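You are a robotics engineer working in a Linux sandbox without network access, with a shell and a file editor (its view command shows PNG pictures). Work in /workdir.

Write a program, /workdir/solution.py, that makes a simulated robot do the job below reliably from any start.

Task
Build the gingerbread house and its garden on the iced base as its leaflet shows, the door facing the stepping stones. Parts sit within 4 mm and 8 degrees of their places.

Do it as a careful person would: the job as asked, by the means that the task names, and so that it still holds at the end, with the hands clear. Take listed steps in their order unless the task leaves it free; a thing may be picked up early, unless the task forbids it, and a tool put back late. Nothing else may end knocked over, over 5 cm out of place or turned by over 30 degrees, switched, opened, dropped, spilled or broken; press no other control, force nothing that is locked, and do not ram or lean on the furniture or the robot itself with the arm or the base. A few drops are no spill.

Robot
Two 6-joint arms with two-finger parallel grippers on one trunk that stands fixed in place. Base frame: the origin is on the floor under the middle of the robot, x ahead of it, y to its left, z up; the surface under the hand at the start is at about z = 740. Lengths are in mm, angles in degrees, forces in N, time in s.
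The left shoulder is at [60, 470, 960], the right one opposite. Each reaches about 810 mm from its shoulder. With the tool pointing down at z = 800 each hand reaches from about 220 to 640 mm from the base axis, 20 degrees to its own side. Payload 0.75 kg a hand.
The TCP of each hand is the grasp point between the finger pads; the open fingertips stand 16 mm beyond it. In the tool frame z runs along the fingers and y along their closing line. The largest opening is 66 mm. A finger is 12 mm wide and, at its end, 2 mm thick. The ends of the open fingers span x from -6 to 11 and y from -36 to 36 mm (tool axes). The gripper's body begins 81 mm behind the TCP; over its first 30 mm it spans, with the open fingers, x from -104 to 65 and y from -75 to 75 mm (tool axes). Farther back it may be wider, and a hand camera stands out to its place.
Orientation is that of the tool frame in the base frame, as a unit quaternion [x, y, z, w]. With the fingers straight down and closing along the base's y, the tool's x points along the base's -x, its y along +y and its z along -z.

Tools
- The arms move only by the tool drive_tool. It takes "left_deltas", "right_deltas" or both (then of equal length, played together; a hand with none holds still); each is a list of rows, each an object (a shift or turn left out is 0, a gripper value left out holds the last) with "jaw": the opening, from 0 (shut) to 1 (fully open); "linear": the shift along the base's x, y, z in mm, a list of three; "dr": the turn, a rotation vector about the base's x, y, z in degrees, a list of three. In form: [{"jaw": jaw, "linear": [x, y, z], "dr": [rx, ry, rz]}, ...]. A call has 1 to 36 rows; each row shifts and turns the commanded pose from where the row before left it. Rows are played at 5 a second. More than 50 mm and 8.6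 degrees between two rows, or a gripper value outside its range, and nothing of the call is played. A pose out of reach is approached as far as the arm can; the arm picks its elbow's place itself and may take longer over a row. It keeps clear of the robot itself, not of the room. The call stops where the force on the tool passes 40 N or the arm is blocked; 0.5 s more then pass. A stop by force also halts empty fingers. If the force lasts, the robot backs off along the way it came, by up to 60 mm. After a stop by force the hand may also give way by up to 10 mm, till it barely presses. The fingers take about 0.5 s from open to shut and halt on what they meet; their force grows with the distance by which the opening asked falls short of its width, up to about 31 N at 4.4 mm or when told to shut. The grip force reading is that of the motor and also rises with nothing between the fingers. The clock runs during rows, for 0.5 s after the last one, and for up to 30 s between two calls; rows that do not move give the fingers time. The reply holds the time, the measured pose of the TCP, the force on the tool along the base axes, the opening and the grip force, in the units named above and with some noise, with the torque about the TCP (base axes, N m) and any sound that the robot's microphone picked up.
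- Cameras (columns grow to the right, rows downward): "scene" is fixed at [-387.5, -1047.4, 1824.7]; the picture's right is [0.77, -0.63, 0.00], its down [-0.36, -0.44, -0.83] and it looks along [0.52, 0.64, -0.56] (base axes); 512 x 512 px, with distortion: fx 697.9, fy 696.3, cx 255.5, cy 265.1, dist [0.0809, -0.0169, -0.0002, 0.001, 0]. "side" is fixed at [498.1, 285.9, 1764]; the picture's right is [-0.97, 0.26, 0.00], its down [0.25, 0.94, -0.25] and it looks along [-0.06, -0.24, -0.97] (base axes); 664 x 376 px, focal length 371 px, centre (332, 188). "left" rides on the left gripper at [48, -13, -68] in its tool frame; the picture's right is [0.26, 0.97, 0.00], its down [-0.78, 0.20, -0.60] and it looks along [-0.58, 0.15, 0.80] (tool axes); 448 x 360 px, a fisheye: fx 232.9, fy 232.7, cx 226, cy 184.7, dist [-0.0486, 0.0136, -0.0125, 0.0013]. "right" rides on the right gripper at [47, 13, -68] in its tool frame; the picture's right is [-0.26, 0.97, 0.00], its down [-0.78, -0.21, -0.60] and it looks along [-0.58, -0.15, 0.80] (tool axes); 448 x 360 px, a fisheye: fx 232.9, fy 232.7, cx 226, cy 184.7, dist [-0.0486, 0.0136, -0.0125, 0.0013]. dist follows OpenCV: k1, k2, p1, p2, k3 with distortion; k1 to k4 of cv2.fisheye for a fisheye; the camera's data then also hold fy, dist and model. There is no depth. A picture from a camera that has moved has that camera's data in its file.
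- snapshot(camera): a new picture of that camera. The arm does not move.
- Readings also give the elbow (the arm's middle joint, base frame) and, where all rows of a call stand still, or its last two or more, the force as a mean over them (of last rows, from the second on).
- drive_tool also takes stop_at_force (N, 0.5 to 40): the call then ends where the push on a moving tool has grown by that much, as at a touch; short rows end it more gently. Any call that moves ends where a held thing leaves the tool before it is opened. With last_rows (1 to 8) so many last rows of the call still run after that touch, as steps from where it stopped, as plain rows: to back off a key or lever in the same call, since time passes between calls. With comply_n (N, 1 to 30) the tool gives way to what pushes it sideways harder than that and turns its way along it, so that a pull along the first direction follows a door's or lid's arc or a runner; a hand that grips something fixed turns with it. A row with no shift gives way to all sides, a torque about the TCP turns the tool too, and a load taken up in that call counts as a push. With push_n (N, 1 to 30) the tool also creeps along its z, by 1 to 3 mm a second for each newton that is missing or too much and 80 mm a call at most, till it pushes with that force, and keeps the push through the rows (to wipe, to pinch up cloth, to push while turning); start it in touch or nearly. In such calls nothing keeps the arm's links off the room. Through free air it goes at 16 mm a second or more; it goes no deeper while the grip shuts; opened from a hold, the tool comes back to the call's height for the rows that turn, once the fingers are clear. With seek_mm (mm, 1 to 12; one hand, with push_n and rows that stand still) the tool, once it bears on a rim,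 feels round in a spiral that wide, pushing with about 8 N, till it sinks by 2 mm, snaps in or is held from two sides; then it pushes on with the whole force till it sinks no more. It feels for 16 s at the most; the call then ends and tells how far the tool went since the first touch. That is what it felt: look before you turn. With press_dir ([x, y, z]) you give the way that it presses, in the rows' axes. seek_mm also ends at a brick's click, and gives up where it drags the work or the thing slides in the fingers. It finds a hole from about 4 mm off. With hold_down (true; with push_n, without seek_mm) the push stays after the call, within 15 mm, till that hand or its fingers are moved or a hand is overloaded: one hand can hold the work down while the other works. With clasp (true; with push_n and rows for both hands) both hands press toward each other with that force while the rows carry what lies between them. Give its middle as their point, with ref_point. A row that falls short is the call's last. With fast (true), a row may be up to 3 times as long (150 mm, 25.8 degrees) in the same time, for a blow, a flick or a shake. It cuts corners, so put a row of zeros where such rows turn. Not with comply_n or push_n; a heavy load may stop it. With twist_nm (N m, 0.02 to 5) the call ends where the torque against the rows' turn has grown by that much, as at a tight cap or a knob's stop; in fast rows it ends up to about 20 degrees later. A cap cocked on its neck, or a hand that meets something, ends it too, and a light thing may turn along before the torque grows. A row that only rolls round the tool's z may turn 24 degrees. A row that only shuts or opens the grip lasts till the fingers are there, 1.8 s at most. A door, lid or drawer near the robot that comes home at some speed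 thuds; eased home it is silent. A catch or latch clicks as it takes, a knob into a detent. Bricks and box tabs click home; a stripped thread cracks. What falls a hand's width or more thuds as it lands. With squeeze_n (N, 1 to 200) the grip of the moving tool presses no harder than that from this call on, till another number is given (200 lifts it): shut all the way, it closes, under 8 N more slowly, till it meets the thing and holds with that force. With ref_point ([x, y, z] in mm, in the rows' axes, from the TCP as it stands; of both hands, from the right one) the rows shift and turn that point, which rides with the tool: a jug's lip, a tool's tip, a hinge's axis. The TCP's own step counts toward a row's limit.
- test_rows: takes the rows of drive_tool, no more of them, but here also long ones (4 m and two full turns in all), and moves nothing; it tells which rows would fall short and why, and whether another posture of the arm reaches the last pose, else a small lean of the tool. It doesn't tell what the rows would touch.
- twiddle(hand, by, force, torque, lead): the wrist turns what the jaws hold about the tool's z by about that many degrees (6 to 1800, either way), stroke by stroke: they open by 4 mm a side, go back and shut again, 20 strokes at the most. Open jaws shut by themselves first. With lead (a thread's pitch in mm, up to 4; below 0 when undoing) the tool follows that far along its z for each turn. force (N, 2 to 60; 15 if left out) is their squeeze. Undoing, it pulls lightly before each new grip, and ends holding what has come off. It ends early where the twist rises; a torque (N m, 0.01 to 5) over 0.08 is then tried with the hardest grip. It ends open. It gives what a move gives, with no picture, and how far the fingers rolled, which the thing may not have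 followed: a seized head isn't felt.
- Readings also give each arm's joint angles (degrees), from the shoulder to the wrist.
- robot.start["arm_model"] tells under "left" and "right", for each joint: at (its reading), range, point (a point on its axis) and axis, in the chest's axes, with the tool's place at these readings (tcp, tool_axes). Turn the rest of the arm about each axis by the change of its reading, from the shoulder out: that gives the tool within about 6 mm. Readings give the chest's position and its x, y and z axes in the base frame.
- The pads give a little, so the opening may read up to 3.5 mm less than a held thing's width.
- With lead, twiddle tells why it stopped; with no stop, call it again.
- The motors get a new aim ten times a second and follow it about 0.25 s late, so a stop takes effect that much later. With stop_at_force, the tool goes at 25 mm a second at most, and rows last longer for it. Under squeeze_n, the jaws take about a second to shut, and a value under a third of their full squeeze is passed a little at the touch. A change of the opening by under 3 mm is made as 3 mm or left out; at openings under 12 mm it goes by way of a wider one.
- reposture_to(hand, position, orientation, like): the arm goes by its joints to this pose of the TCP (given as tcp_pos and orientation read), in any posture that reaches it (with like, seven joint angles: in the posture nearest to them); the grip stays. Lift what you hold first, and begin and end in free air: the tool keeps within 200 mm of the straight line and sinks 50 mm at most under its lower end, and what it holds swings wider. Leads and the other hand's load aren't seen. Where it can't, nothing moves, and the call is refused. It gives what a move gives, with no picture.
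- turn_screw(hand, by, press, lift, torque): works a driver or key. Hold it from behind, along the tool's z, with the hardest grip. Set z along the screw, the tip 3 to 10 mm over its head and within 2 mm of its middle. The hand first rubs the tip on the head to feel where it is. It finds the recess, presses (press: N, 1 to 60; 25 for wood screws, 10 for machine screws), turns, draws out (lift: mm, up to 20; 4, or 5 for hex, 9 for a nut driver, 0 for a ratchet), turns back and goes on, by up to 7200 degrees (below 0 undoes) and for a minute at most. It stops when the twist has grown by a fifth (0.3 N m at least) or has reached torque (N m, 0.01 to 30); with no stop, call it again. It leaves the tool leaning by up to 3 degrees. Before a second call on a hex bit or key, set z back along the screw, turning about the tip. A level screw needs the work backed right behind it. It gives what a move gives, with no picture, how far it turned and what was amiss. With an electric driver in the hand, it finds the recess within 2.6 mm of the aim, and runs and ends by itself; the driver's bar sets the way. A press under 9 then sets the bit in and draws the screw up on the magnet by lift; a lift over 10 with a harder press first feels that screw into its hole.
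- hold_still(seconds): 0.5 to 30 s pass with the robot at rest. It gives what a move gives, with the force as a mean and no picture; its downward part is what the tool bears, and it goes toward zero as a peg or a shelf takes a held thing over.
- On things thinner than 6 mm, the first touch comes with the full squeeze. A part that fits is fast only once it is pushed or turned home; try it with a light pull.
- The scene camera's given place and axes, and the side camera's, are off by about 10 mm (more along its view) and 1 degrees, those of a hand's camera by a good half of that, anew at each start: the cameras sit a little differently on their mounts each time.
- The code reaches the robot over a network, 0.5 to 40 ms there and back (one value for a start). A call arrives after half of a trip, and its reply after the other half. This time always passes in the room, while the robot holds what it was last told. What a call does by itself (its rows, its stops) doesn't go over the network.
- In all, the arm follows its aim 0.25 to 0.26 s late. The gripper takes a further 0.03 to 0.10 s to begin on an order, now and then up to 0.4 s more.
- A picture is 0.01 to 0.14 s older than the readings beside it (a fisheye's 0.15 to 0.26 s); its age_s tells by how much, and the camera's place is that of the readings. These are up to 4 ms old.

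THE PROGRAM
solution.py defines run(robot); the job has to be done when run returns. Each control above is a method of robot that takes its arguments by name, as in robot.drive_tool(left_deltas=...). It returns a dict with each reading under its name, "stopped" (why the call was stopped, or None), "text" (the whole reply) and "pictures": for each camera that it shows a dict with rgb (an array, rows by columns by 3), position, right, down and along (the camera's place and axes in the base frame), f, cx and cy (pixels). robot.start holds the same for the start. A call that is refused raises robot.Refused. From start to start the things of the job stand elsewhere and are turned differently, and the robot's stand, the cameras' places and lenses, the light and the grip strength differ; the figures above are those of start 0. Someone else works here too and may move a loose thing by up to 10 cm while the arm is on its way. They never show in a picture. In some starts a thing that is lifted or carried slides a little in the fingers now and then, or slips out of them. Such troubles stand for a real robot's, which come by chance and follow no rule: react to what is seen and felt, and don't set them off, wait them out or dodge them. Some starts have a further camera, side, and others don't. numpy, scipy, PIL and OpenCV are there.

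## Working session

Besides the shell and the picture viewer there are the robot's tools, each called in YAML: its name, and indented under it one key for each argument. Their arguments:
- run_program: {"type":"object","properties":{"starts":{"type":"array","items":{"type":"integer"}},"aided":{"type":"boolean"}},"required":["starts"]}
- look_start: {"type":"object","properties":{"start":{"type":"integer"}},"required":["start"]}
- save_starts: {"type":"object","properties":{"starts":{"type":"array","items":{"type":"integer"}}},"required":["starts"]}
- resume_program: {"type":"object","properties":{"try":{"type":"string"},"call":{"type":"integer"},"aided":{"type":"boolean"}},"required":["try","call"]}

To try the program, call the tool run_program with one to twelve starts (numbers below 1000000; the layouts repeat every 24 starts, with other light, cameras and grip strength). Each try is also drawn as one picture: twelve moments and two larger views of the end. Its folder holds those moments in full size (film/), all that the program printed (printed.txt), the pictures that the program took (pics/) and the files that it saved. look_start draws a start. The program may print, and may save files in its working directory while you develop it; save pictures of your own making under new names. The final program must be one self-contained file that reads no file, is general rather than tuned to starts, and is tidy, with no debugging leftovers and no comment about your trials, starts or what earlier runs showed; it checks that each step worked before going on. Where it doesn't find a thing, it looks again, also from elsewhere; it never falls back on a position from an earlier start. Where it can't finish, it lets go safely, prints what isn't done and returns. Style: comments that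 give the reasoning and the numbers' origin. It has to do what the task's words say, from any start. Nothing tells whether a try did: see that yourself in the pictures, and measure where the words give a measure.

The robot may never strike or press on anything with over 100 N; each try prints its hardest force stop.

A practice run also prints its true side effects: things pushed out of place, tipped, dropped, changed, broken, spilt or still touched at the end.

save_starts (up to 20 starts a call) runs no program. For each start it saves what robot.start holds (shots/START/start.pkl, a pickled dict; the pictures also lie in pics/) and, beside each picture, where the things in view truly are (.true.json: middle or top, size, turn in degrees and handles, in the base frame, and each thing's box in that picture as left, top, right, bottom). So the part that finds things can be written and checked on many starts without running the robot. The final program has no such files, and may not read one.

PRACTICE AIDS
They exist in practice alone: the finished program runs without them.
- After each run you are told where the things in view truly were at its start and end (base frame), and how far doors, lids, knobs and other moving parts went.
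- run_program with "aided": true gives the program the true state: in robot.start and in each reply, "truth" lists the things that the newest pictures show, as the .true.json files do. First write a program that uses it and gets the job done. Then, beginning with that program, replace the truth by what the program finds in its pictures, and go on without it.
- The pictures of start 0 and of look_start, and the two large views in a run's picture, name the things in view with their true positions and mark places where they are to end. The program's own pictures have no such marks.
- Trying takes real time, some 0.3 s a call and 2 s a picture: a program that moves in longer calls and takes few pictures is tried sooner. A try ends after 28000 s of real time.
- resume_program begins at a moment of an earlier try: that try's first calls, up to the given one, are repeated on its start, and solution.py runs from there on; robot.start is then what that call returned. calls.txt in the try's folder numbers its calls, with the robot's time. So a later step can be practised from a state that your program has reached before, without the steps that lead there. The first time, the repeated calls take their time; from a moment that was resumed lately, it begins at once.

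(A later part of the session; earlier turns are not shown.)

```bash
cd /workdir; cat src/j_grasps.py src/k_plan.py
```

```text
# ---------------------------------------------------------------------------------------------
# The ways to hold each kind
# ---------------------------------------------------------------------------------------------

# The turns that leave a part looking the same.
SPINS = turn(2, span(0, 345, 15))
SYMMETRY = {kind: turn(2, [0, 180]) for kind in PLATES}
SYMMETRY.update({'roof': shift()[None], 'lollipop': SPINS, 'stem': SPINS, 'cap': SPINS,
                 'candy stick': np.vstack([SPINS, SPINS @ turn(0, 180)])})


def unseen(kind, holds, margin=0.0):
    """An endless cost where a hold turns a lollipop's stick away from the hand's camera."""
    return np.where((kind == 'lollipop') & (holds[..., 0, 2] > 0.1 - margin), np.inf, 0)


def fingertips(past=0.0):
    """Turns a frame into a tool pose whose fingertips reach `past` beyond that frame's origin."""
    return shift(-TIP_X, 0, np.asarray(past) - TIP_Z)


class Grasps:
    """Tool poses in a part's frame, with the part's width there and a cost for a poor hold.

    Each stands for all that its part's symmetry makes of it, as the hand cannot tell those apart.
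    """

    def __init__(self, kind, *sets):
        tools, widths, costs = (np.concatenate(column) for column in zip(*sets))
        balls = carried(tools, hand_balls(widths + 6))
        free = (Thing(kind, shift()).distance(balls[..., :3], 20) - balls[..., 3]).min(-1) > 0.5
        self.kind = kind
        self.tools, self.widths, self.costs = tools[free], widths[free], costs[free]

    def around(self, pose):
        """The tool poses at a part, by grasp and by symmetry."""
        return pose @ SYMMETRY[self.kind] @ self.tools[:, None]


def by_faces(solid):
    """A plate between the pads, from any side. Off its middle, a push turns it in the grip."""
    step = max(solid.size[0] / 4, 6.5)
    tilts = np.r_[span(-60, 60, 10), span(80, 280, 20)]
    x, z, tilt, roll = grid(step * np.arange(4), span(6, 2 * solid.size[2], 0.8 * step), tilts,
                            (0, 180))
    tools = shift(x, 0, z) @ aim(0, tilt, roll) @ fingertips()
    across, back = grid((-4, 0, 4), (1, 5, 9, 13, 17))
    pad = apply(tools, np.c_[TIP_X + across, 0 * back, TIP_Z - back])
    inside = solid.planar(pad[..., 0], pad[..., 2]) < 0
    cover, root = inside.mean(1), apply(tools, [TIP_X, 0, TIP_Z - 30])
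    keep = (cover > 0.55) & (inside[:, back < 6].mean(1) > 0.8)
    keep &= solid.planar(root[:, 0], root[:, 2]) > -3   # no deeper than the hand backs off
    costs = 4 * (1 - cover) + np.abs(pad[..., 0].mean(1)) / 12
    return tools[keep], np.full(keep.sum(), solid.thick), costs[keep]


def by_rim(solid):
    """A plate that has fallen flat, between two places on its rim that face each other.

    That is a poor hold, and costs more than a detour by the other hand.
    """
    points, normals = along(np.vstack([solid.outline, solid.outline[:1]]), 6)
    i, j = np.nonzero(norm(points[:, None] - points) > 0)
    line = points[i] - points[j]
    slant = np.maximum(angle_between(line, normals[i]), angle_between(-line, normals[j]))
    middle = (points[i] + points[j]) / 2
    costs = 18 + slant / 6 + norm(middle - solid.centre[::2]) / 10
    good = np.flatnonzero((slant < 24) & (norm(line) < OPEN - 5) & (middle[:, 0] >= 0)
                          & (solid.planar(*middle.T) < -2))
    pick, tilt = grid(good[np.argsort(costs[good])[:40]], (-30, -15, 0, 15, 30))
    past = solid.thick / 2 - 1 - TIP_HALF * np.abs(np.sin(np.radians(tilt)))
    frames = shift(middle[pick, 0], 0, middle[pick, 1]) @ turn(0, 90)
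    tools = frames @ aim(heading(line[pick]) - 90, tilt) @ fingertips(past)
    return (np.vstack([tools, tools @ shift(2 * TIP_X) @ turn(2, 180)]),
            np.tile(norm(line[pick]), 2), np.tile(costs[pick], 2))


def about_axis(width, heights, pasts, tilts, bearings=(0,), rolls=(0, 180), axis=(0, 0, 0), cost=0):
    """A round part, at these heights on its axis. The farther past that, the safer the hold."""
    height, past, bearing, tilt, roll = grid(heights, pasts, bearings, tilts, rolls)
    tools = shift(*axis[:2], height) @ aim(bearing, tilt, roll) @ fingertips(past)
    return tools, np.full(len(tools), width), cost + 0.4 * (max(pasts) - past) + np.abs(height) / 50


GRASPS = {kind: Grasps(kind, by_faces(SOLIDS[kind][0]), by_rim(SOLIDS[kind][0])) for kind in PLATES}
GRASPS.update({kind: Grasps(kind, *sets) for kind, sets in {
    'roof': [about_axis(19.0, [17], [2, 5], [0, 10, 20, *span(30, 54, 4)], span(0, 345, 15),
                        axis=KNOB)],
    'candy stick': [about_axis(9.0, [0, -22], [1, 2.5, 4], span(40, 140, 10))],
    'lollipop': [about_axis(23.0, [0], [2, 4], [*span(0, 60, 5), *span(70, 150, 10)],
                            rolls=span(0, 345, 15))],
    # End to end, a stem can only be got out of a tight spot.
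    'stem': [about_axis(18.0, [19, 24], [3, 6], span(0, 130, 5)),
             about_axis(44.0, [22], [2, 3.5], [90], rolls=(90, 270), cost=15)],
    'cap': [about_axis(28.5, [5.5], [2, 3, 4], [*span(0, 50, 5), *span(130, 180, 10)])]}.items()})


# ---------------------------------------------------------------------------------------------
# Planning: which hand takes a part and how, and where the holders must stand for that
# ---------------------------------------------------------------------------------------------
# Costs are in rough units of risk; an endless cost means that it cannot be done.

BACK = 42.0   # the hand comes and goes along its fingers from this far
HAND_OVER, RELAY = 6.0, 9.0
# The heights over its seat at which a part can catch on something: the rim of a slot or hole,
# the walls' top and the ends of the two notches, the footed tree's tips and the end of its slit,
# the stem's pin. A roof and the candy stick are just laid on.
GATES = {kind: [SLOT_DEPTH] for kind in RESTS}
GATES.update({'window gable': [51, 27.7, 23], 'door gable': [51, 27.7, 23],
              'pointed tree': [58, 29], 'stem': [HOLE_DEPTH], 'lollipop': [HOLE_DEPTH, 10],
              'cap': [8], 'roof': [], 'candy stick': []})
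ENTRY = {kind: max(gates, default=5) for kind, gates in GATES.items()}
FOOT = {'wall': 54, 'footed tree': 15, 'fence': 25}   # half the length that goes into a slot
# What rests on a part of each kind.
BEARS = {'wall': ('window gable', 'door gable'), 'window gable': ('roof',), 'door gable': ('roof',),
         'roof': ('candy stick',), 'footed tree': ('pointed tree',), 'stem': ('cap',)}


def entry_tilt(kind):
    """The tilt that lifts one end of a plate's foot 8 mm over the other; 0 if it has no foot."""
    return np.degrees(np.arcsin(4 / FOOT.get(kind, np.inf)))


def strain(arm, tools, rise=25.0, flattest=65.0, back=BACK):
    """The cost of working at tool poses, by how near the arm comes to its limits."""
    costs = np.full(tools.shape[:-2], np.inf)
    steep = angle_between(tools[..., :3, 2], -Z) < flattest   # or the wrist would touch the table
    tools = tools[steep]
    slack = np.min([arm.slack(poses) for poses in
                    (tools, tools @ shift(z=-back), raised(tools, rise))], axis=0)
    # Within a few degrees of a limit, a joint's order cannot lead it by its sag and friction.
    near = 7 * np.exp(-np.abs(slack) / 12) + 6 * np.exp(-np.abs(slack) / 3)
    # The robot holds a hand back 7 to 16 mm short of its platform, going by its own readings.
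    close = np.flatnonzero(off_platform(carried(tools, CORNERS)) < 45)
    hands = carried(arm.forward(arm.solve(tools[close]) - arm.zero), hand_balls(36))
    near[close] += np.interp(off_platform(hands), (5, 11, 18), (14, 5, 0))
    costs[steep] = np.where(slack > 0, near + 2 + 2 * tools[:, 2, 2], np.inf)
    return costs


def crowding(tools, widths, things, clearance=gap_to, least=0.3):
    """The cost of working at tool poses, by how near the slightly opened hand comes to things.

    Fingertips may all but touch what a part lies on. Farther back the hand is less well known
    and swings wider, so it keeps up to 8 mm more, also on its way in and out.
    """
    body = np.vstack([BODY + [0, 0, -back, 8] for back in (0, 25, 50)])
    fingers = hand_balls(widths + 7)[..., :-len(BODY), :]
    fingers[..., 3] += np.clip(0.14 * (TIP_Z - 12 - fingers[..., 2]), 0, 7)
    balls = np.concatenate([carried(tools, fingers), carried(tools, body)], -2)
    gaps = clearance(balls, things) if len(tools) else np.zeros(0)
    return np.where(gaps > least, 4 * np.exp(-gaps / 2.5), np.inf)


def laying_costs(kind):
    """For each grasp: nothing if the part can be laid on the table with it, else a high cost."""
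    def unable(rest):
        tools = GRASPS[kind].around(rest)
        lowest = carried(tools, hand_balls(GRASPS[kind].widths[:, None] + 7)) @ [0, 0, 1, -1]
        return ~((tools[..., 2, 2] < -0.62) & (lowest.min(-1) > -0.5)).any(1)

    costs = 30.0 * unable(RESTS[kind][0])
    costs += unseen(kind, inverse(GRASPS[kind].tools), 0.25).clip(0, 8)
    # A stem may have to be stood up before it can be taken from above, as a narrow seat needs.
    return costs + 12 * unable(RESTS[kind][-1]) * (kind == 'stem')


LAYING = {kind: laying_costs(kind) for kind in RESTS}


def best_pass(held, width, grasps, costs, able=True):
    """The cheapest grasp for the other hand that keeps clear of a hand at `held` on the part."""
    tools = grasps.around(shift())
    able = able & (angle_between(tools[..., :3, 2], held[:3, 2]) > 55)
    costs = np.where(able, costs[:, None], np.inf)
    giver = carried(held, hand_balls(width + 16))
    giver[-len(BODY):, 3] += 8
    order = np.argsort(costs, axis=None)[:min(np.isfinite(costs).sum(), 600)]
    for batch in np.array_split(order, len(order) // 40 + 1) if len(order) else []:
        rows, columns = np.unravel_index(batch, costs.shape)
        takers = carried(tools[rows, columns], hand_balls(grasps.widths[rows] + 16))
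        gaps = ball_gaps(takers, giver)
        total = np.where(gaps > 3.5, costs[rows, columns] + 4 * np.exp(-gaps / 5), np.inf)
        for best in np.argsort(total)[:np.isfinite(total).sum()]:
            tool = tools[rows[best], columns[best]]
            backed = np.array([takers[best] - BACK * tool[:, 2], takers[best] + BACK * held[:, 2]])
            if ball_gaps(backed, giver).min() > 14:   # the gap opens as either hand backs off
                return total[best], tool, grasps.widths[rows[best]]
    return np.inf, None, None


def relayed(grasps, costs):
    """For a sample of the good grasps: the cost of passing a part on to a hand with these costs."""
    totals = np.full(len(costs), np.inf)
    for row in np.random.default_rng(0).permutation(np.flatnonzero(grasps.costs < 3))[:150]:
        totals[row] = grasps.costs[row] + best_pass(grasps.tools[row], grasps.widths[row], grasps,
                                                    costs)[0]
    return totals


def able_arms(seat_costs):
    """Those of the arms' costs that are not endless for every grasp."""
    return {arm: costs for arm, costs in seat_costs.items() if np.isfinite(costs).any()}


def swept(holder, step):
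    """Points on a holder's rim all along a shift."""
    x, y = SOLIDS[holder.kind][0].size[:2]
    rim = along(np.array([(x, -y), (x, y), (-x, y), (-x, -y), (x, -y)]), 12)[0]
    rim = np.vstack([rim, np.transpose(grid((-x, x), (-y, y)))])
    rim = apply(holder.pose, np.insert(rim, 2, 3, axis=1))
    return rim + np.linspace(0, 1, int(norm(step) / 12) + 2)[:, None, None] * step


class Planner(Surveyor):
    def __init__(self, robot):
        super().__init__(robot)
        self.seatings = self.ways_to_seat()

    @staticmethod
    def ways_to_seat():
        """For each part of the leaflet: the grasps, in the base's frame, that are free by then."""
        built, seatings = [Thing('base', shift())], []
        for kind, seat in PARTS:
            grasps = GRASPS[kind]
            tools = grasps.around(seat)
            rows, columns = np.nonzero(tools[..., 2, 2] < -0.55)
            costs = crowding(tools[rows, columns], grasps.widths[rows], built) + grasps.costs[rows]
            costs += unseen(kind, inverse(grasps.tools[rows]), 0.25)
            keep = np.flatnonzero(costs < costs.min() + 4)
            keep = np.random.default_rng(0).permutation(keep)[:220]   # a sample tells enough
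            seatings.append((rows[keep], tools[rows, columns][keep], costs[keep]))
            built.append(Thing(kind, seat))
        return seatings

    def built(self):
        """The parts that are built in, in the leaflet's order."""
        return sorted((thing for thing in self.things if thing.seat is not None),
                      key=lambda thing: [kind for kind, _ in PARTS].index(thing.kind))

    def empty(self, seat):
        return all(norm((seat - thing.seat)[:3, 3]) > 1 for thing in self.built())

    def todo(self):
        return [(kind, seat) for kind, seat in PARTS if self.empty(seat)]

    def loose(self, kind):
        return [thing for thing in self.standing() if thing.kind == kind and thing.seat is None]

    def effort(self, arm, tools, widths, but, rise=25.0, held=False):
        """The cost for an arm to work at tool poses among all standing things but one.

        A part that is held already may have slid, and is allowed more than a plan is: if the
        fingertips land first, it drops the last 2 mm.
        """
        costs = strain(arm, tools, rise, *((73.0, BACK / 2) if held else (64.0, BACK)))
        for pose in arm.barred:
            costs += 4 * ((norm(tools[..., :3, 3] - pose[:3, 3]) < 25)
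                          & (angle_between(tools[..., :3, 2], pose[:3, 2]) < 20))
        able = np.isfinite(costs)
        if able.any():
            forearms = carried(arm.links(arm.solve(tools[able]))[2], FOREARM_BALLS)
            costs[able] += np.where(self.clearance(forearms, self.standing(but)) > 10, 0, np.inf)
            costs[able] += crowding(tools[able], np.broadcast_to(widths, able.shape)[able],
                                    self.standing(but), self.clearance, -2.0 if held else 0.3)
        return costs

    def offers(self, arm, kind, pose, but=None, rise=25.0, extra=0.0):
        """The costs, by grasp and symmetry, for an arm to hold a part at a pose."""
        grasps = GRASPS[kind]
        costs = np.outer(grasps.costs + extra, np.ones(len(SYMMETRY[kind])))
        rows = np.isfinite(costs[:, 0])
        costs[rows] += self.effort(arm, grasps.around(pose)[rows], grasps.widths[rows, None], but,
                                   rise)
        return costs

    def seat_costs(self, kind, seat):
        """For each arm, the cost of seating a part with each grasp, and of tilting it for that."""
        pose, extra = self.base.pose @ seat, unseen(kind, inverse(GRASPS[kind].tools), 0.25)
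        costs = {}
        for arm in self.arms:
            offers = self.offers(arm, kind, pose, None, ENTRY[kind] + 25, extra)
            if kind in FOOT:
                able = np.where(np.isfinite(offers).any(1), -GRASPS[kind].costs, np.inf)
                tilted = raised(pose, 9) @ turn(1, entry_tilt(kind) * np.array([-1, 1]))
< truncated lines 288-329 >
... best_pass(tools[row], grasps.widths[row], grasps, passed)[0])
            totals += self.whim(len(totals))
            row = totals.argmin()
            if totals[row] < best[0]:
                best = totals[row], (thing, arm, tools[row], grasps.widths[row])
        return best[1]

    def plan_seating(self, arm, pose):
        """The cost of putting the load down at a pose, and the like pose that suits its hold."""
        poses = pose @ SYMMETRY[arm.load.kind]
        tools = poses @ inverse(arm.hold)
        costs = self.effort(arm, tools, arm.width, None, ENTRY[arm.load.kind] + 15, True)
        if norm(pose[:3, 3] - arm.load.pose[:3, 3]) < 80:   # so near, it had best not turn much
            costs += angle_between(poses[:, :3, :2].sum(-1), arm.load.pose[:3, :2].sum(-1)) / 10
        return costs.min(), poses[costs.argmin()]

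    def plan_entry(self, arm, pose):
        """The poses by which the load goes down into its seat: for each stage a list of them.

        A slot leaves 0.6 mm of play to each side, no more than the arm scatters. So a plate goes
        in with one corner first, which needs a true aim only across the slot. It then slides up
        to the slot's end and is set level, guided by the slot.
        """
        if arm.load.kind in FALL:   # if it or a finger bore on the roofs, it would prise them apart
            poses = shift(z=span(-0.5, 3, 0.5)) @ pose
            room = gap_to(carried(poses @ inverse(arm.hold), hand_balls(arm.gap)), self.standing())
            return [[poses[np.argmax(room >= min(1.5, room[-1]))]]]
        if arm.load.kind == 'roof':   # if let go too high, its eave would hop over the hooks
            return [[pose @ shift(0.8, 0, -2.8)]]
        foot = FOOT.get(arm.load.kind)
        stages = [[raised(pose, gate - 4)] for gate in GATES[arm.load.kind]]
        if foot:
            shares = np.array([0, 0.5, -0.5, 1, -1])
            corners, tilts = np.sign(shares) * foot, turn(1, shares * entry_tilt(arm.load.kind))
            inside, at_end = (stages[0][0] @ shift(corners + shares * gap) @ tilts @ shift(-corners)
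                              for gap in (-2.5, 2))
            costs = self.effort(arm, inside @ inverse(arm.hold), arm.width, None, 16, True)
            best = np.argmin(costs - 6 * np.abs(shares))
            stages = [[inside[best]], [at_end[best], stages[0][0] @ shift(2 * shares[best])]]
        return stages + [[raised(pose, -2)]]

    def plan_pass(self, arm, seat_costs, taker_only=False):
        """The other hand's grasp on the load: one that leads to its seat in the fewest passes."""
        grasps, held, taker = GRASPS[arm.load.kind], inverse(arm.hold), self.other(arm)
        able = True
        if taker_only:   # the load stays where it is
            tools = grasps.around(arm.load.pose) @ shift(z=[0, -BACK - 15])[:, None, None]
            able = (taker.slack(tools) > 0).all(0)
            taking = taker.balls(taker.solve(tools[:, able]), 22)
            able[able] = (self.room_to_meet(arm.balls(), taking) > -10).all(0)
        for passes, last in enumerate((taker, arm, taker)):
            costs = seat_costs[last]
            for _ in range(passes):
                costs = relayed(grasps, costs)
            _, tool, width = best_pass(held, arm.width, grasps, costs, able)
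            if tool is not None:
                return tool, width
        costs = grasps.costs + self.whim(len(costs))   # any other hold may open up a way
        _, tool, width = best_pass(held, arm.width, grasps, costs, able)
        if tool is None:
            raise Trouble(f'the {arm.load.kind} cannot be passed on')
        return tool, width

    def room_to_meet(self, giving, taking):
        """What a taker has to spare from the room, and either forearm from the other arm."""
        forearm = slice(-len(FOREARM_BALLS), None)
        return np.min([self.clearance(taking, self.standing()) - self.ROOMY - 5,
                       ball_gaps(taking[..., forearm, :], giving) - self.ALOOF,
                       ball_gaps(taking, giving[forearm]) - self.ALOOF], axis=0)

    def plan_meeting(self, arm, grasp, width):
        """Where a hand holds its load out for the other's grasp: low, and not over the house."""
        taker = self.other(arm)
        x, y, z, bearing, tilt, roll = grid((270, 350, 430, 510), span(-180, 180, 90), (880, 940),
                                            span(15, 105, 30), (30, 50, 70, 90), span(0, 330, 30))
        gives = shift(x, y, z) @ aim(arm.sign * bearing, tilt, roll)
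        takes = gives @ arm.hold @ grasp
        slack = np.min([each.slack(poses @ shift(z=-back)) for back in (0, BACK + 15)
                        for each, poses in ((arm, gives), (taker, takes))], axis=0)
        costs = 7 * np.exp(-slack / 12) + (z - 880) / 60
        costs += 3 * (self.base.distance(np.c_[x, y, 0 * z + TABLE + 9], 30) < 30)
        costs += np.abs(arm.solve(gives) - arm.q).max(1) / 90 + self.whim(len(gives))
        for i in np.argsort(np.where(slack > 3, costs, np.inf))[:min((slack > 3).sum(), 400)]:
            backs = shift(z=[0, -BACK - 15, -BACK - 40])
            giving = arm.balls(arm.solve(gives[i] @ backs), OPEN)
            taking = taker.balls(taker.solve(takes[i] @ backs), OPEN)
            if (self.clearance(giving, self.standing()).min() > self.ROOMY + 5
                    and self.room_to_meet(giving[0], taking).min() > 0):
                return gives[i]
        raise Trouble('the hands have nowhere to meet')

    def free_places(self, thing, arm, takers=(), lane=None):
        """Costs and poses at which a part can lie, off the lane in which a holder is to be drawn.

        Those come first that are handy for this arm and for one that is to take it up again.
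        """
        things = self.standing(thing)
        rests = [moved(rest, -apply(rest, thing.middle) * [1, 1, 0]) for rest in RESTS[thing.kind]]
        x, y = grid(span(210, 700, 25), span(self.right_end + 30, self.left_end - 30, 25))
        spots = np.c_[x, y, 0 * x + TABLE + 8]
        spots = spots[np.all([other.distance(spots) > 35 for other in things], axis=0)]
        far = np.min([norm(spots - each.shoulder) for each in takers or [arm]], axis=0)
        order = np.abs(np.maximum(far, norm(spots - arm.shoulder)) - 520) + 30 * self.whim(len(far))
        for spot, rest in itertools.product(spots[np.argsort(order)], rests):
            poses = flat(*spot[:2], span(0, 340, 20)) @ rest
            balls = carried(poses, PART_BALLS[thing.kind])
            x, y = balls[..., 0], balls[..., 1]
            inside = ((x > 205) & (y > self.right_end + 30) & (y < self.left_end - 20)).all(1)
            for pose in poses[inside & (gap_to(balls, things) > 24)]:
                if lane is None or Thing(thing.kind, pose).distance(lane, 30).min() > 26:
                    # Close by the robot, the arm has to shun its trunk.
                    yield 30 * (rest is not rests[0]) + max(280 - spot[0], 0) / 20, pose

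    def plan_put_down(self, arm, seat_costs=None, lane=None):
        """A free place for the load. If costs are given, it is one from where the load can be taken
        to its seat, or failing that, from where it can be laid down anew.
        """
        kind, aims = arm.load.kind, [{}]
        if seat_costs:
            aims = [able_arms(seat_costs), dict.fromkeys(self.arms, LAYING[kind])]
        # If the load has slid far into the hand, it has to fall the last bit.
        for fall, takers in itertools.product((0, 5, 12, 25, 45), aims):
            offers, places = [], self.free_places(arm.load, arm, takers, lane)
            for extra, pose in itertools.islice(places, 1500):
                cost, pose = self.plan_seating(arm, raised(pose, fall))
                pose = raised(pose, -fall)
                if np.isfinite(cost) and takers:
                    cost += self.taking_cost(arm.load, pose, takers)
                offers += [(cost + extra, pose)] * bool(np.isfinite(cost))
                if len(offers) > 60:
                    break
            if offers:
                return min(offers, key=lambda offer: offer[0])[1]
        raise Trouble(f'no free place for the {kind}')

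    def clearing_costs(self, thing, lane):
        """For each arm, the cost of getting a part out of a lane with each grasp."""
        costs = {}
        for arm in self.arms:
            places = itertools.islice(self.free_places(thing, arm, lane=lane), 0, 120, 4)
            able = any(np.isfinite(self.offers(arm, thing.kind, pose, thing)).any()
                       for _, pose in places)
            costs[arm] = LAYING[thing.kind] + 20 * (not able)
        return costs

    def rack_places(self, kind):
        """Poses in the rack's slots that are free for a plate."""
        room = 90 - SOLIDS[kind][0].size[0]
        poses = self.rack.pose @ flat(*grid(RACK_SLOTS, (-room, 0, room)), 90, RACK_FLOOR)
        return poses[gap_to(carried(poses, PART_BALLS[kind]), self.riders(self.rack)) > 5]

    def riders(self, holder):
        """The things that stand in or lie on a holder."""
        return [thing for thing in self.standing(holder) if thing.kind in RESTS
                and holder.distance(np.r_[thing.centre[:2], TABLE + 9][None], 1)[0] <= 0
                and thing.centre[2] > TABLE + 18]

    def neighbours(self, holder):
        """What else stands or lies on the bare table."""
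        riders = [self.riders(thing) for thing in self.things if thing.kind in HOLDERS]
        return self.standing(holder, *sum(riders, []))

    def in_the_way(self, holder, step, others):
        """The things that a holder would come too near on a shift."""
        rim, hits = swept(holder, step), []
        for thing in others:
            gaps = thing.distance(np.vstack([rim, rim + 11 * Z]), 30).min(1)
            if gaps.min() < min(22.0 if thing.kind in RESTS else 14.0, gaps[0] - 1.5):
                hits.append(thing)
        return hits

    def plan_site(self, holder, costs_at, keep_off=()):
        """The best shift for a holder. Loose parts in its way count against it."""
        x, y = grid(span(-300, 60, 20), span(-160, 160, 20))
        steps = np.c_[x, y, 0 * x]
        others = self.neighbours(holder) + list(keep_off)
        near, right, _ = swept(holder, 0 * Z)[0].min(0)
        # It stays clear of the robot's platform, of the table's end and of the work on the left.
        steps = steps[(x >= min(205 - near, 0)) & (y >= min(self.right_end - right, 0))
                      & (y <= max(self.left_end - 110 - holder.centre[1], 0))]
        hits = [self.in_the_way(holder, step, others) if norm(step) else [] for step in steps]
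        able = [i for i, hit in enumerate(hits) if all(thing.kind in RESTS for thing in hit)]
        costs = costs_at(shift(*steps[able].T) @ holder.pose) + [
            RELAY * len(hits[i]) + norm(steps[i]) / 40 + 5 * (norm(steps[i]) > 0) for i in able]
        return steps[able[costs.argmin()]]

    def rack_costs(self):
        """Gives the cost, for poses of the rack, of taking its plates out. Any miss costs 100."""
        ways = []
        for thing in self.riders(self.rack):
            costs = np.repeat(GRASPS[thing.kind].costs, len(SYMMETRY[thing.kind]))
            tools = GRASPS[thing.kind].around(thing.pose).reshape(-1, 4, 4)
            widths = np.repeat(GRASPS[thing.kind].widths, len(SYMMETRY[thing.kind]))
            steep = tools[:, 2, 2] < -0.6
            costs = costs[steep] + crowding(tools[steep], widths[steep], [self.rack])
            ways.append(inverse(self.rack.pose) @ tools[steep][costs < costs.min() + 1.5])
        return lambda poses: sum((strain(self.arms[0], poses[:, None] @ tools).min(1).clip(0, 100)
                                  for tools in ways), np.zeros(len(poses)))

    def base_costs(self):
        """Gives the cost, for poses of the base, of building the rest. Any miss costs 100."""
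        jobs, left = [], {kind: itertools.cycle(self.loose(kind) or [None]) for kind in RESTS}
        for (kind, seat), seating in zip(PARTS, self.seatings):
            if self.empty(seat):
                thing = next(left[kind])
                picks = [strain(arm, GRASPS[kind].around(thing.pose)).min(1) if thing else
                         np.zeros(len(GRASPS[kind].costs)) for arm in self.arms]
                detour = min(np.min(picks), 7) + (HAND_OVER if kind in PLATES else RELAY + 6)
                jobs.append((ENTRY[kind] + 25, seating, np.minimum(picks, detour)))

        def costs_at(poses):
            total = np.zeros(len(poses))
            for thing in [thing for thing in self.things if thing.cramped]:   # give it room
                beside = self.base.pose @ inverse(poses) @ thing.pose
                total += 4 * (30 - gap_to(carried(beside, PART_BALLS[thing.kind]), [self.base]))
            for rise, (rows, tools, costs), picks in jobs:
                tools = poses[:, None] @ tools
                room = self.clearance(carried(tools, CORNERS), []) > 8
                total += np.min([np.where(room, strain(arm, tools, rise) + costs + pick[rows], 100)
                                 for arm, pick in zip(self.arms, picks)], axis=(0, 2)).clip(0, 100)
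            return total
        return costs_at

    def plan_drag(self, holder, step):
        """The arm, and the pose in a free slot, with which to drag a holder by a step."""
        slots = SLOTS if holder is self.base else [(x, 0, 8.2, 186) for x in RACK_SLOTS]
        top = SOLIDS[holder.kind][-1].half[-1, 1]
        tools = []
        for x, y, length, width in slots:
            reach = max(length, width) / 2 - 13
            place, tilt, roll = grid(np.linspace(-reach, reach, int(reach / 5) + 1),
                                     span(-45, 45, 15), (0, 180))
            tools.append(flat(x, y, 90 * (width > length), top) @ shift(place) @ aim(0, tilt, roll))
        tools = holder.pose @ np.vstack(tools)
        # Pulled off its middle, a holder swings round; pushed from behind, it swerves.
        way = unit(step)
        lever = (tools[:, :3, 3] - holder.centre) @ np.transpose([way, np.cross(Z, way)])
        costs = np.abs(lever[:, 1]) / 6 + np.maximum(-lever[:, 0], 0) / 12
        tools, others = tools @ fingertips(), self.standing(holder)
        costs += crowding(raised(tools, -3), np.zeros(len(tools)), others, self.clearance)
        costs += crowding(moved(tools, step), np.zeros(len(tools)),
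                          self.standing(holder, *self.riders(holder)), self.clearance)
        costs = np.array([costs + strain(arm, tools) + strain(arm, moved(tools, step + 25 * way))
                          + self.whim(len(tools)) for arm in self.arms])
        if not np.isfinite(costs.min()):
            raise Trouble(f'no slot of the {holder.kind} is in reach')
        side, best = np.unravel_index(costs.argmin(), costs.shape)
        return self.arms[side], tools[best]
```

```bash
cd /workdir; sed -n 185,238p src/k_plan.py
```

```text
        costs = {}
        for arm in self.arms:
            offers = self.offers(arm, kind, pose, None, ENTRY[kind] + 25, extra)
            if kind in FOOT:
                able = np.where(np.isfinite(offers).any(1), -GRASPS[kind].costs, np.inf)
                tilted = raised(pose, 9) @ turn(1, entry_tilt(kind) * np.array([-1, 1]))
                offers += 0.5 * np.min([self.offers(arm, kind, each, None, 16, able).clip(0, 12)
                                        for each in tilted], axis=0)
            costs[arm] = offers.min(1)
        return costs

    def taking_cost(self, thing, pose, takers):
        """The least cost of taking a part up from a pose, with what each taker's grasps add."""
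        return min(self.offers(arm, thing.kind, pose, thing, extra=costs).min()
                   for arm, costs in takers.items())

    def relay_costs(self, thing, arm, picking, seat_costs):
        """For each grasp that picks a part well: the cost of laying it down and seating it then."""
        takers, totals = able_arms(seat_costs), np.full(len(picking), np.inf)
        laying = LAYING[thing.kind]
        laying = np.where(picking + laying < np.min(picking + laying) + 8, laying, np.inf)
        for cost, pose in itertools.islice(self.free_places(thing, arm, takers), 0, 500, 7):
            cost += self.taking_cost(thing, pose, takers)
            if cost < totals.min() + 2:
                totals = np.minimum(totals, cost + self.offers(arm, thing.kind, pose, thing,
                                                               extra=laying).min(1))
        return totals

    def plan_pick(self, things, seat_costs):
        """The cheapest way to get one of these parts on its way: (thing, arm, grasp, width)."""
        best, least = (np.inf, None), min(each.min() for each in seat_costs.values())
        ways = [(self.offers(arm, thing.kind, thing.pose, thing), thing, arm)
                for thing, arm in itertools.product(things, self.arms)]
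        ways.sort(key=lambda way: np.min(way[0].min(1) + seat_costs[way[2]]))
        for costs, thing, arm in ways:
            grasps, passed = GRASPS[thing.kind], seat_costs[self.other(arm)]
            tools = grasps.around(shift())[np.arange(len(costs)), costs.argmin(1)]
            costs, detour = costs.min(1), least + 25 + LAYING[thing.kind]
            if (thing.kind not in PLATES and np.min(costs + detour)
                    < min(np.min(costs + seat_costs[arm]), best[0])):
                relay = self.relay_costs(thing, arm, costs, seat_costs)
                detour = np.minimum(relay + 22, detour + 40)   # or else it takes two relays
            totals = costs + np.minimum(seat_costs[arm], detour)
            for row in np.argsort(costs)[:160] if thing.kind in PLATES else []:
                if costs[row] + HAND_OVER + passed.min() >= min(totals.min(), best[0]):
                    break
                totals[row] = min(totals[row], costs[row] + HAND_OVER
                                  + best_pass(tools[row], grasps.widths[row], grasps, passed)[0])
            totals += self.whim(len(totals))
            row = totals.argmin()
            if totals[row] < best[0]:
                best = totals[row], (thing, arm, tools[row], grasps.widths[row])
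        return best[1]
```

```bash
cd /workdir; cat src/l_handle.py
```

```text
# ---------------------------------------------------------------------------------------------
# Handling
# ---------------------------------------------------------------------------------------------

def at_rest(kind, seat):
    return raised(seat, -FALL.get(kind, 0))


class Handler(Planner):
    """Single actions. Each checks its outcome and raises Trouble if that is not as meant."""

    def opening(self, tool, width, things):
        """The widest handy opening that keeps the fingers off the neighbours."""
        gaps = np.minimum(width + np.array([26, 20, 15, 11, 7]), OPEN)
        room = self.clearance(carried(tool, hand_balls(gaps)), things)
        return gaps[np.argmax(room >= min(room[-1] - 0.5, 5))]

    def close_on(self, arm, thing, grasp, width):
        """Go in along the fingers, in steps too short to harm what they may land on; then shut."""
        tool, gap, giver = thing.pose @ grasp, arm.gap, self.other(arm)
        shared = giver.load is thing
        for back, pace, within in ((BACK - 6, 10, 2.5), (25, 8, 4), (14, 8, 1.8), (0, 5, 1.4)):
            goal = tool @ shift(z=-back)
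            arm.glide(goal, pace)
            arm.settle(goal, within)
            blocked = (inverse(goal) @ arm.pose)[2, 3] < -4.5
            if blocked:
                arm.barred.append(tool)
                break
        if shared and not blocked:
            giver.grip(0, min(SQUEEZE[thing.kind], EASED))
        if blocked or not arm.shut_on(thing.kind, width):
            arm.grip(gap)
            if shared:
                giver.grip(0, SQUEEZE[thing.kind])
            arm.glide(tool @ shift(z=-BACK))
            thing.lost = not shared
            raise Trouble(f'the {thing.kind} was missed')
        arm.load, arm.hold, arm.grasp, arm.width = thing, inverse(grasp), grasp, width
        thing.seat, thing.cramped, arm.faults = None, False, 0

    def let_go(self, arm, gap=None):
        """Take the tension out of the arm, open, and back off along the fingers."""
        gap = gap or self.opening(arm.pose, arm.width, self.standing())
        arm.follow(arm.q[None], free=False)
        arm.load = None
        arm.grip(gap)
        arm.glide(arm.pose @ shift(z=-BACK - 8), 7)

    def lift(self, arm):
        """Raise a load by 24 mm: straight up, or if it lay, on a slant that shuns what is built."""
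        ways = 24 * np.vstack([Z, Z + 0.6 * turn(2, span(0, 330, 30))[:, :3, 0]])
        steps = np.multiply.outer([0.4, 1], np.c_[ways, np.zeros(len(ways))])
        balls = arm.balls()[:-len(FOREARM_BALLS)] + steps[:, :, None]
        room = np.minimum(gap_to(balls, self.built()).min(0), 10)
        best = 0 if arm.load.pose[2, 2] > 0.7 else np.argmax(room > room.max() - 1.5)
        arm.glide(moved(arm.pose, ways[best]), 6)

    def pick(self, thing, arm, grasp, width, trust):
        """Take a part up, unless a last look speaks against its pose and that is not trusted."""
        tool = thing.pose @ grasp
        self.travel(arm, tool @ shift(z=-BACK), self.opening(tool, width, self.standing(thing)))
        leaning = upright(thing.kind, thing.pose)
        fit = self.refit(thing.kind, thing.pose, [self.snap(arm)], [thing], [1 if leaning else 0.5])
        if fit.share > 0.4 and misfit(thing, fit.pose)[0] < (14 if leaning else 5):
            thing.pose = fit.pose
        elif fit.count > 15 and not trust:
            return False
        self.close_on(arm, thing, grasp, width)
        self.lift(arm)
        self.gauge(arm, [self.snap(arm)])
        return True

    def gauge(self, arm, views):
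        """Measure how the load sits in the hand; returns whether it was made out."""
        pose = (self.find_lollipop if arm.load.kind == 'lollipop' else self.find_load)(arm, views)
        if pose is not None:
            arm.hold, arm.load.pose = inverse(arm.pose) @ pose, pose
        return pose is not None

    def find_load(self, arm, views):
        """A load can slide and turn between the pads."""
        kind, pads, fits = arm.load.kind, shift(TIP_X, 0, 8), []
        slip = difference(pads, arm.hold @ arm.grasp @ pads)
        spread = np.array([2, 1, 2, 3, 4, 3])
        if kind in ('candy stick', 'stem') or kind in PLATES and arm.width < 8:
            # Its faces lie flush with the pads, whatever earlier pictures have made of it.
            slip, spread = slip * [1, 0, 1, 0, 1, 0], np.array([2, 0.8, 2, 0.9, 3, 0.9])
        guess = arm.pose @ pads @ nudge(slip) @ inverse(arm.grasp @ pads)

        def fit(guess, loose):
            fit = Fit(kind, guess, views, spread * [loose, 1, loose, 1, loose, 1], self.standing(),
                      arm.pose @ pads)
            between = apply(arm.pose @ pads, np.outer((-6, 0, 6), Z))
            fit.match *= fit.thing.distance(between).min() < 4   # else the fingers would be empty
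            return fit

        for loose in (1, 2, 4, 8):
            fits.append(fit(guess, loose))
            if fits[-1].match > (0.65 if loose < 4 else 0.4):
                break
        best = max(fits, key=lambda fit: fit.match - 0.04 * fits.index(fit))
        if best.match < 0.55 and len(views) > 1:   # it may be too far off for a fit to get there
            x, z, angle = grid(span(-18, 18, 2), span(-18, 18, 2), span(-32, 32, 4))
            guesses = arm.pose @ pads @ shift(x, 0, z) @ turn(1, angle) @ inverse(arm.grasp @ pads)
            scores = agreements(kind, guesses, best.sights, 2)
            for _ in range(4):
                top = scores.argmax()
                scores[np.hypot(x - x[top], z - z[top]) + np.abs(angle - angle[top]) / 3 < 7] = 0
                best = max(best, fit(guesses[top], 1), key=lambda fit: fit.match)
        return best.pose if best.match > 0.4 else None

    def find_lollipop(self, arm, views):
        """Its ball rolls any way between the pads. The first view, the hand's own, places the ball;
        it takes a second one to tell how far the stick leans toward that camera.
        """
        if unseen('lollipop', arm.hold):
            return None
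        ball = Fit('lollipop', arm.load.pose, views[:1], [1.5, 1, 1.5, 0.01, 0.01, 0.01],
                   self.standing(), moved(arm.pose, (arm.load.pose - arm.pose)[:3, 3]),
                   {'glaze': EDGES['lollipop']['orange']})
        pose, scores = find_stick(views, ball.pose, self.built())
        return pose if ball.match > 0.4 and scores.sum() > 0.13 * len(views) else None

    def hand_over(self, giver, seat_costs):
        taker, thing = self.other(giver), giver.load
        grasp, width = self.plan_pass(giver, seat_costs)
        self.travel(giver, self.plan_meeting(giver, grasp, width))
        views, bound = [self.snap(giver)], taker.solve(thing.pose @ grasp)

        def wish(ways, q):
            return across(giver.pose, 0 * Z)(ways, q) + np.abs(q - bound).max(1) / 45

        with contextlib.suppress(Trouble):
            views.append(self.look(thing.centre, [taker], (170, 220, 280, 350), wish, [thing],
                                   shoo=False))
        self.gauge(giver, views)
        grasp, width = self.plan_pass(giver, seat_costs, taker_only=True)
        self.travel(taker, thing.pose @ grasp @ shift(z=-BACK - 15), width + 16, shoo=False)
        self.close_on(taker, thing, grasp, width)
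        self.let_go(giver, giver.width + 16)
        taker.check_load()

    def put_down(self, arm, pose):
        """Set the load down on the table or in the rack. If the fingers get there first, it falls
        the last bit.
        """
        def tool(height):
            tool = pose @ inverse(arm.hold)
            lowest = np.min(carried(tool, hand_balls(arm.gap)) @ [0, 0, 1, -1])
            return raised(tool, height + max(TABLE - lowest, 0))

        thing = arm.load
        self.travel(arm, tool(25))
        views = [self.snap(arm)]
        self.gauge(arm, views)
        if apart(arm.pose, tool(25)) > 70:
            raise Trouble(f'the {thing.kind} has shifted in the hand')
        if upright(thing.kind, pose):   # feel for the slot, farther to its sides each time
            rack = self.fit('rack', self.rack.pose, views, [self.rack], 0.5).pose
            for pose in rack @ inverse(self.rack.pose) @ pose @ shift(y=[0, 1, -1, 2, -2, 3, -3]):
                arm.glide(tool(15), 4)
                arm.settle(tool(15), 1.2)
                arm.glide(tool(6), 3, free=False)
                if (arm.pose - tool(6))[2, 3] < 2.6:
                    break
            else:
                raise Trouble(f'the {thing.kind} does not go into the rack')
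        arm.glide(tool(5), 6)
        arm.glide(tool(-1.5), 3, free=False)
        self.let_go(arm)
        thing.pose = pose

    def put_away(self, arm):
        """A step toward a free hand. A plate held by its faces cannot lie flat: it is racked."""
        kind = arm.load.kind
        if kind not in PLATES or arm.width > 8:
            return self.put_down(arm, self.plan_put_down(arm))
        places = self.rack_places(kind)
        cost, pose = min((self.plan_seating(arm, place) for place in places),
                         key=lambda offer: offer[0] + self.whim())
        if np.isfinite(cost):
            return self.put_down(arm, pose)
        costs = {each: np.min([self.offers(each, kind, place) for place in places], axis=(0, 2))
                 for each in self.arms}
        return self.hand_over(arm, costs)

    def sight_base(self, views):
        """Follow the base if it has moved; then take each view's own error out by it."""
        others, poses = [thing for thing in self.things if thing is not self.base], [self.base.pose]

        def share(fits):
            return sum(fit.match * fit.count for fit in fits) / (1 + sum(fit.count for fit in fits))

        # A few edges hardly tell its turn, so that is kept unless another matches far better.
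        fit = Fit('base', self.base.pose, views, [2.5, 2.5, 0.2, 0.03, 0.03, 0.25], others)
        if fit.match < 0.75:
            turned = self.fit('base', self.base.pose, views, [self.base])
            fit = turned if turned.match > fit.match + 0.15 else fit
        if fit.match > 0.4 and fit.count > 30:
            pose = flat(*fit.pose[:2, 3], yaw_of(fit.pose), self.base.pose[2, 3])
            # In a long step one edge may have been taken for another: it has to prove better.
            poses = [pose] + poses * bool(norm(difference(self.base.pose, pose)) > 2.5)
        fits = max(([Fit('base', pose, [view], [0.7, 0.7, 0.7, 0.15, 0.15, 0.15], others)
                     for view in views] for pose in poses), key=share)
        # The more often it turns out to have stayed, the less a mere glimpse counts.
        if fit.match < 0.4 and share(fits) < 0.55 and fit.count > 30 + 40 * self.setbacks:
            raise Trouble('the base is no longer where it was')
        self.place_base(fits[0].guess if fits else self.base.pose)
        for view, fit in zip(views, fits):
            view.pose = self.base.pose @ inverse(fit.pose) @ view.pose

    def watch(self, arm, watchers, seat=None):
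        """Bring the base's pose and the load's up to date; returns whether the load was made out.

        After a catch at a seat, also see that what the load is to rest on still stands.
        """
        views = [self.snap(each) for each in watchers]
        self.sight_base(views)
        for thing in self.bearers(arm.load.kind, seat) if seat is not None else ():
            fit = self.refit(thing.kind, thing.pose, views, [thing], [1])
            if fit.count > 60 and fit.match > 0.5 and misfit(thing, fit.pose)[1] > 9:
                raise Trouble(f'the {thing.kind} has been knocked')
        return self.gauge(arm, views)

    def lower(self, arm, seat, watchers, catches):
        """One try at bringing the load down into its seat. Where it catches, it bears only with
        what 4 mm of the soft arm give, some 3 N, and the pictures show that it has stayed behind.
        """
        # The pictures may mislead by some tenths of a millimetre: the aim spirals outward.
        load, stray = arm.load, np.sqrt(catches) * turn(2, 137.5 * catches)[:3, 0]
        stray *= 0.55 if load.kind == 'lollipop' else 0.35
        stages = [inverse(self.base.pose) @ np.array(poses)
                  for poses in self.plan_entry(arm, moved(self.base.pose @ seat, stray))]
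        feet = load.middle + np.outer([1, -1], FOOT.get(load.kind, 0) * X)
        feet -= load.size[2] * Z * bool(GATES[load.kind])

        def tool(place, height=0):
            return raised(self.base.pose @ place, height) @ inverse(arm.hold)

        # A move down through free air tells the friction for the last bit, which goes the same way.
        arm.glide(tool(stages[0][0], 16), 5)
        arm.glide(tool(stages[0][0], 7), 4)
        arm.settle(tool(stages[0][0], 7), 1.3)
        for places in stages:
            cost = crowding(tool(seat)[None], arm.width, self.standing(), self.clearance, -2.5)
            if np.isinf(cost):
                return False   # the load has turned in the hand, which would now brush something
            depth = (arm.pose - tool(places[0]))[2, 3]
            if depth > 12 and places is not stages[0]:   # before a long way, feel that it is free
                arm.glide(tool(places[0], depth - 8), 3, free=False)
                if (arm.pose - tool(places[0], depth - 8))[2, 3] > 4.5 + 0.2 * catches:
                    return False
            for place in places:
                arm.glide(tool(place), 5 if ENTRY[load.kind] > 20 else 3, free=False)
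            vital = load.kind in PLATES or load.kind == 'lollipop' and places is stages[0]
            if not self.watch(arm, watchers) and vital:
                return False
            heights, aims = apply(np.array([load.pose, self.base.pose @ place]), feet)[..., 2]
            behind = (heights - aims)[aims < aims.min() + 1].max()
            # Well past its last gate a part drops home by itself, whatever the pictures say.
            last = max(4.5, min(GATES[load.kind], default=0) / 3) + 0.2 * catches
            if not -8 < behind < (last if places is stages[-1] else 2.4):
                return False
            if load.kind == 'lollipop' and misfit(load, self.base.pose @ seat)[1] > 10:
                return False   # its end has landed beside the hole, and the ball has rolled
        aside = norm((load.centre - apply(self.base.pose @ seat, load.middle))[:2])
        # A roof and the candy stick have nothing to guide them.
        farthest = 3 + 0.2 * catches if GATES[load.kind] else min(1.5 + 0.4 * catches, 3)
        angle = misfit(load, self.base.pose @ seat)[1]
        return aside < farthest and angle < (10 if load.kind in ('cap', 'lollipop') else 6)

    def seat(self, arm, seat):
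        """Build the load in at its seat on the base, and return pictures of it.

        If the load turns out to sit wrong in the hand for that, it is kept and there are none.
        """
        thing, helper, entry = arm.load, self.other(arm), ENTRY[arm.load.kind]
        hover = entry + 13
        arm.faults += 1

        def suits(most=180.0):
            nonlocal seat
            cost, pose = self.plan_seating(arm, self.base.pose @ seat)
            seat = inverse(self.base.pose) @ pose
            return (np.isfinite(cost + unseen(thing.kind, arm.hold))
                    and norm(difference(thing.pose, pose)[3:]) <= most)

        def tool(height):
            return raised(self.base.pose @ seat @ inverse(arm.hold), height)

        # First from above all that is built, in case the base was moved meanwhile.
        suits()
        top = max(each.centre[2] + 50 for each in [self.base, *self.riders(self.base)])
        self.travel(arm, arm.lifted(tool(0), max(top - (self.base.pose @ seat)[2, 3], entry + 25)))
        seen = self.watch(arm, [arm])
        if not suits() or thing.kind == 'lollipop' and not seen:
            return []
        self.travel(arm, tool(hover))
        tilted = self.base.pose @ seat @ turn(1, entry_tilt(thing.kind) * np.array([-1, 0, 1]))
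        arm.claim = arm.solve(np.array([*tilted @ inverse(arm.hold), tool(0) @ shift(z=-BACK)]))
        target = apply(self.base.pose @ seat, PART_BALLS[thing.kind][:, :3]) + entry * Z
        wish = across(tool(0))
        if thing.kind == 'roof':   # aslant: face on, its height over the gables would not show
            wish = across(self.base.pose @ seat, (self.base.pose @ seat)[:3, 2])
        elif thing.kind == 'lollipop':   # from low down, and crosswise to the hand's own camera
            wish = across(turn(2, heading((tool(0) @ arm.mount)[:3, 3] - target[0])), 0.45 * Z, 0.2)
            target = target[:8]   # its stick
        watchers = [arm]
        try:
            with contextlib.suppress(Trouble):
                watchers.append(self.post(target, [helper], wish=wish, but=[thing], shoo=False))
            for catches in range(12):
                seen = self.watch(arm, watchers, seat if catches else None)
                if not suits(25) or thing.kind == 'lollipop' and not seen:
                    return []
                if self.lower(arm, seat, watchers, catches):
                    self.let_go(arm)
                    thing.seat, thing.pose = seat, self.base.pose @ seat
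                    return [self.snap(each) for each in watchers]
                arm.glide(raised(arm.pose, hover - (arm.pose - tool(0))[2, 3]), 5, free=False)
                arm.anchor()
            arm.faults += 1
            raise Trouble(f'the {thing.kind} does not go in')
        finally:
            arm.claim = None

    def slide(self, thing, seat):
        """Push the candy stick along the ridge to its seat, by the upper half of its end."""
        rest = at_rest(thing.kind, seat)
        off = apply(inverse(self.base.pose @ rest), thing.centre)[2]
        way = -np.sign(off) * rest[:3, 2]
        tilt, lean, roll = grid(span(-15, 15, 10), span(-20, 20, 10), (0, 180))
        tools = (shift(*rest[:3, 3] - thing.size[2] * way) @ turn(2, heading(way))
                 @ turn(0, lean) @ aim(0, tilt, roll) @ fingertips())
        costs = np.array([self.effort(arm, self.base.pose @ moved(tools, -8 * way), -7.0, thing)
                          + self.whim(len(tools)) for arm in self.arms])
        if np.isinf(costs.min()):
            raise Trouble(f'the {thing.kind} cannot be reached')
        side, best = np.unravel_index(costs.argmin(), costs.shape)
        arm, tools = self.arms[side], shift(*np.outer(-way, span(0, 15, 0.5))) @ tools[best]
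        end = tools[np.argmax(gap_to(carried(tools, hand_balls(0)), [Thing(thing.kind, rest)]) > 0)]
        start = moved(end, -(abs(off) + 5) * way)
        self.travel(arm, self.base.pose @ start @ shift(z=-BACK), 0)
        self.sight_base([self.snap(arm)])
        for tool, pace in ((raised(start, 9), 8), (start, 3)):
            arm.glide(self.base.pose @ tool, pace)
            arm.settle(self.base.pose @ tool, 1.2)
        for tool, pace in ((end, 2), (raised(start, 9), 5), (start @ shift(z=-BACK), 8)):
            arm.glide(self.base.pose @ tool, pace)
        thing.seat, thing.pose = seat, self.base.pose @ seat

    def bearers(self, kind, seat):
        """The built-in parts on which a part at this seat rests."""
        return [thing for thing in self.built()
                if kind in BEARS.get(thing.kind, ()) and norm((thing.seat - seat)[:2, 3]) < 62]

    def drag(self, holder, step):
        """Wedge the shut fingertips into a free slot and draw the holder along with them."""
        arm, tool = self.plan_drag(holder, step)
        self.travel(arm, tool @ shift(z=-BACK), 0)
        fit = self.fit(holder.kind, holder.pose, [self.snap(arm)], [holder], 0.5)
        if fit.match < 0.3:
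            raise Trouble(f'the {holder.kind} is no longer where it was')
        for tool in fit.pose @ inverse(holder.pose) @ tool @ shift(y=[0, -2, 2, -4, 4]):
            arm.glide(raised(tool, 9))
            arm.settle(raised(tool, 9), 1.2)
            arm.glide(raised(tool, -9), 4, free=False)   # the tips wedge 5 mm deep, under some 5 N
            wedged = (arm.pose - tool)[2, 3] < TIP_HALF * abs(tool[2, 0]) - 1   # by its low corner
            if wedged:
                break
        start, lead = arm.pose, np.zeros(3)
        shares = [*np.linspace(0, 1, int(norm(step) / 20) + 2)[1:], 1, 1]
        # Pulling lifts the soft arm. Pushing bears it down, and more of that would jam the holder.
        depth = 12 - 7 * max(unit(step) @ unit((start[:3, 3] - arm.shoulder) * [1, 1, 0]), 0)
        try:
            for share in shares if wedged else ():
                goal = moved(tool, share * step)
                arm.play([arm.order_for(arm.solve(raised(moved(goal, lead), -depth)))], lag=90)
                # The soft arm trails by some 25 mm; the order leads it by as much.
                lead = np.clip(lead + 0.5 * (goal - arm.pose)[:3, 3] * [1, 1, 0], -40, 40)
        except Trouble:   # it has jammed; the rest of the way is planned anew
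            self.idle += 3
        self.shift_holder(holder, moved(holder.pose, (arm.pose - start)[:3, 3] * [1, 1, 0]))
        arm.anchor()
        arm.glide(raised(arm.pose, 30), 6)

    def shift_holder(self, holder, pose):
        for thing in self.riders(holder):
            thing.pose = pose @ inverse(holder.pose) @ thing.pose
        holder.pose = pose
```

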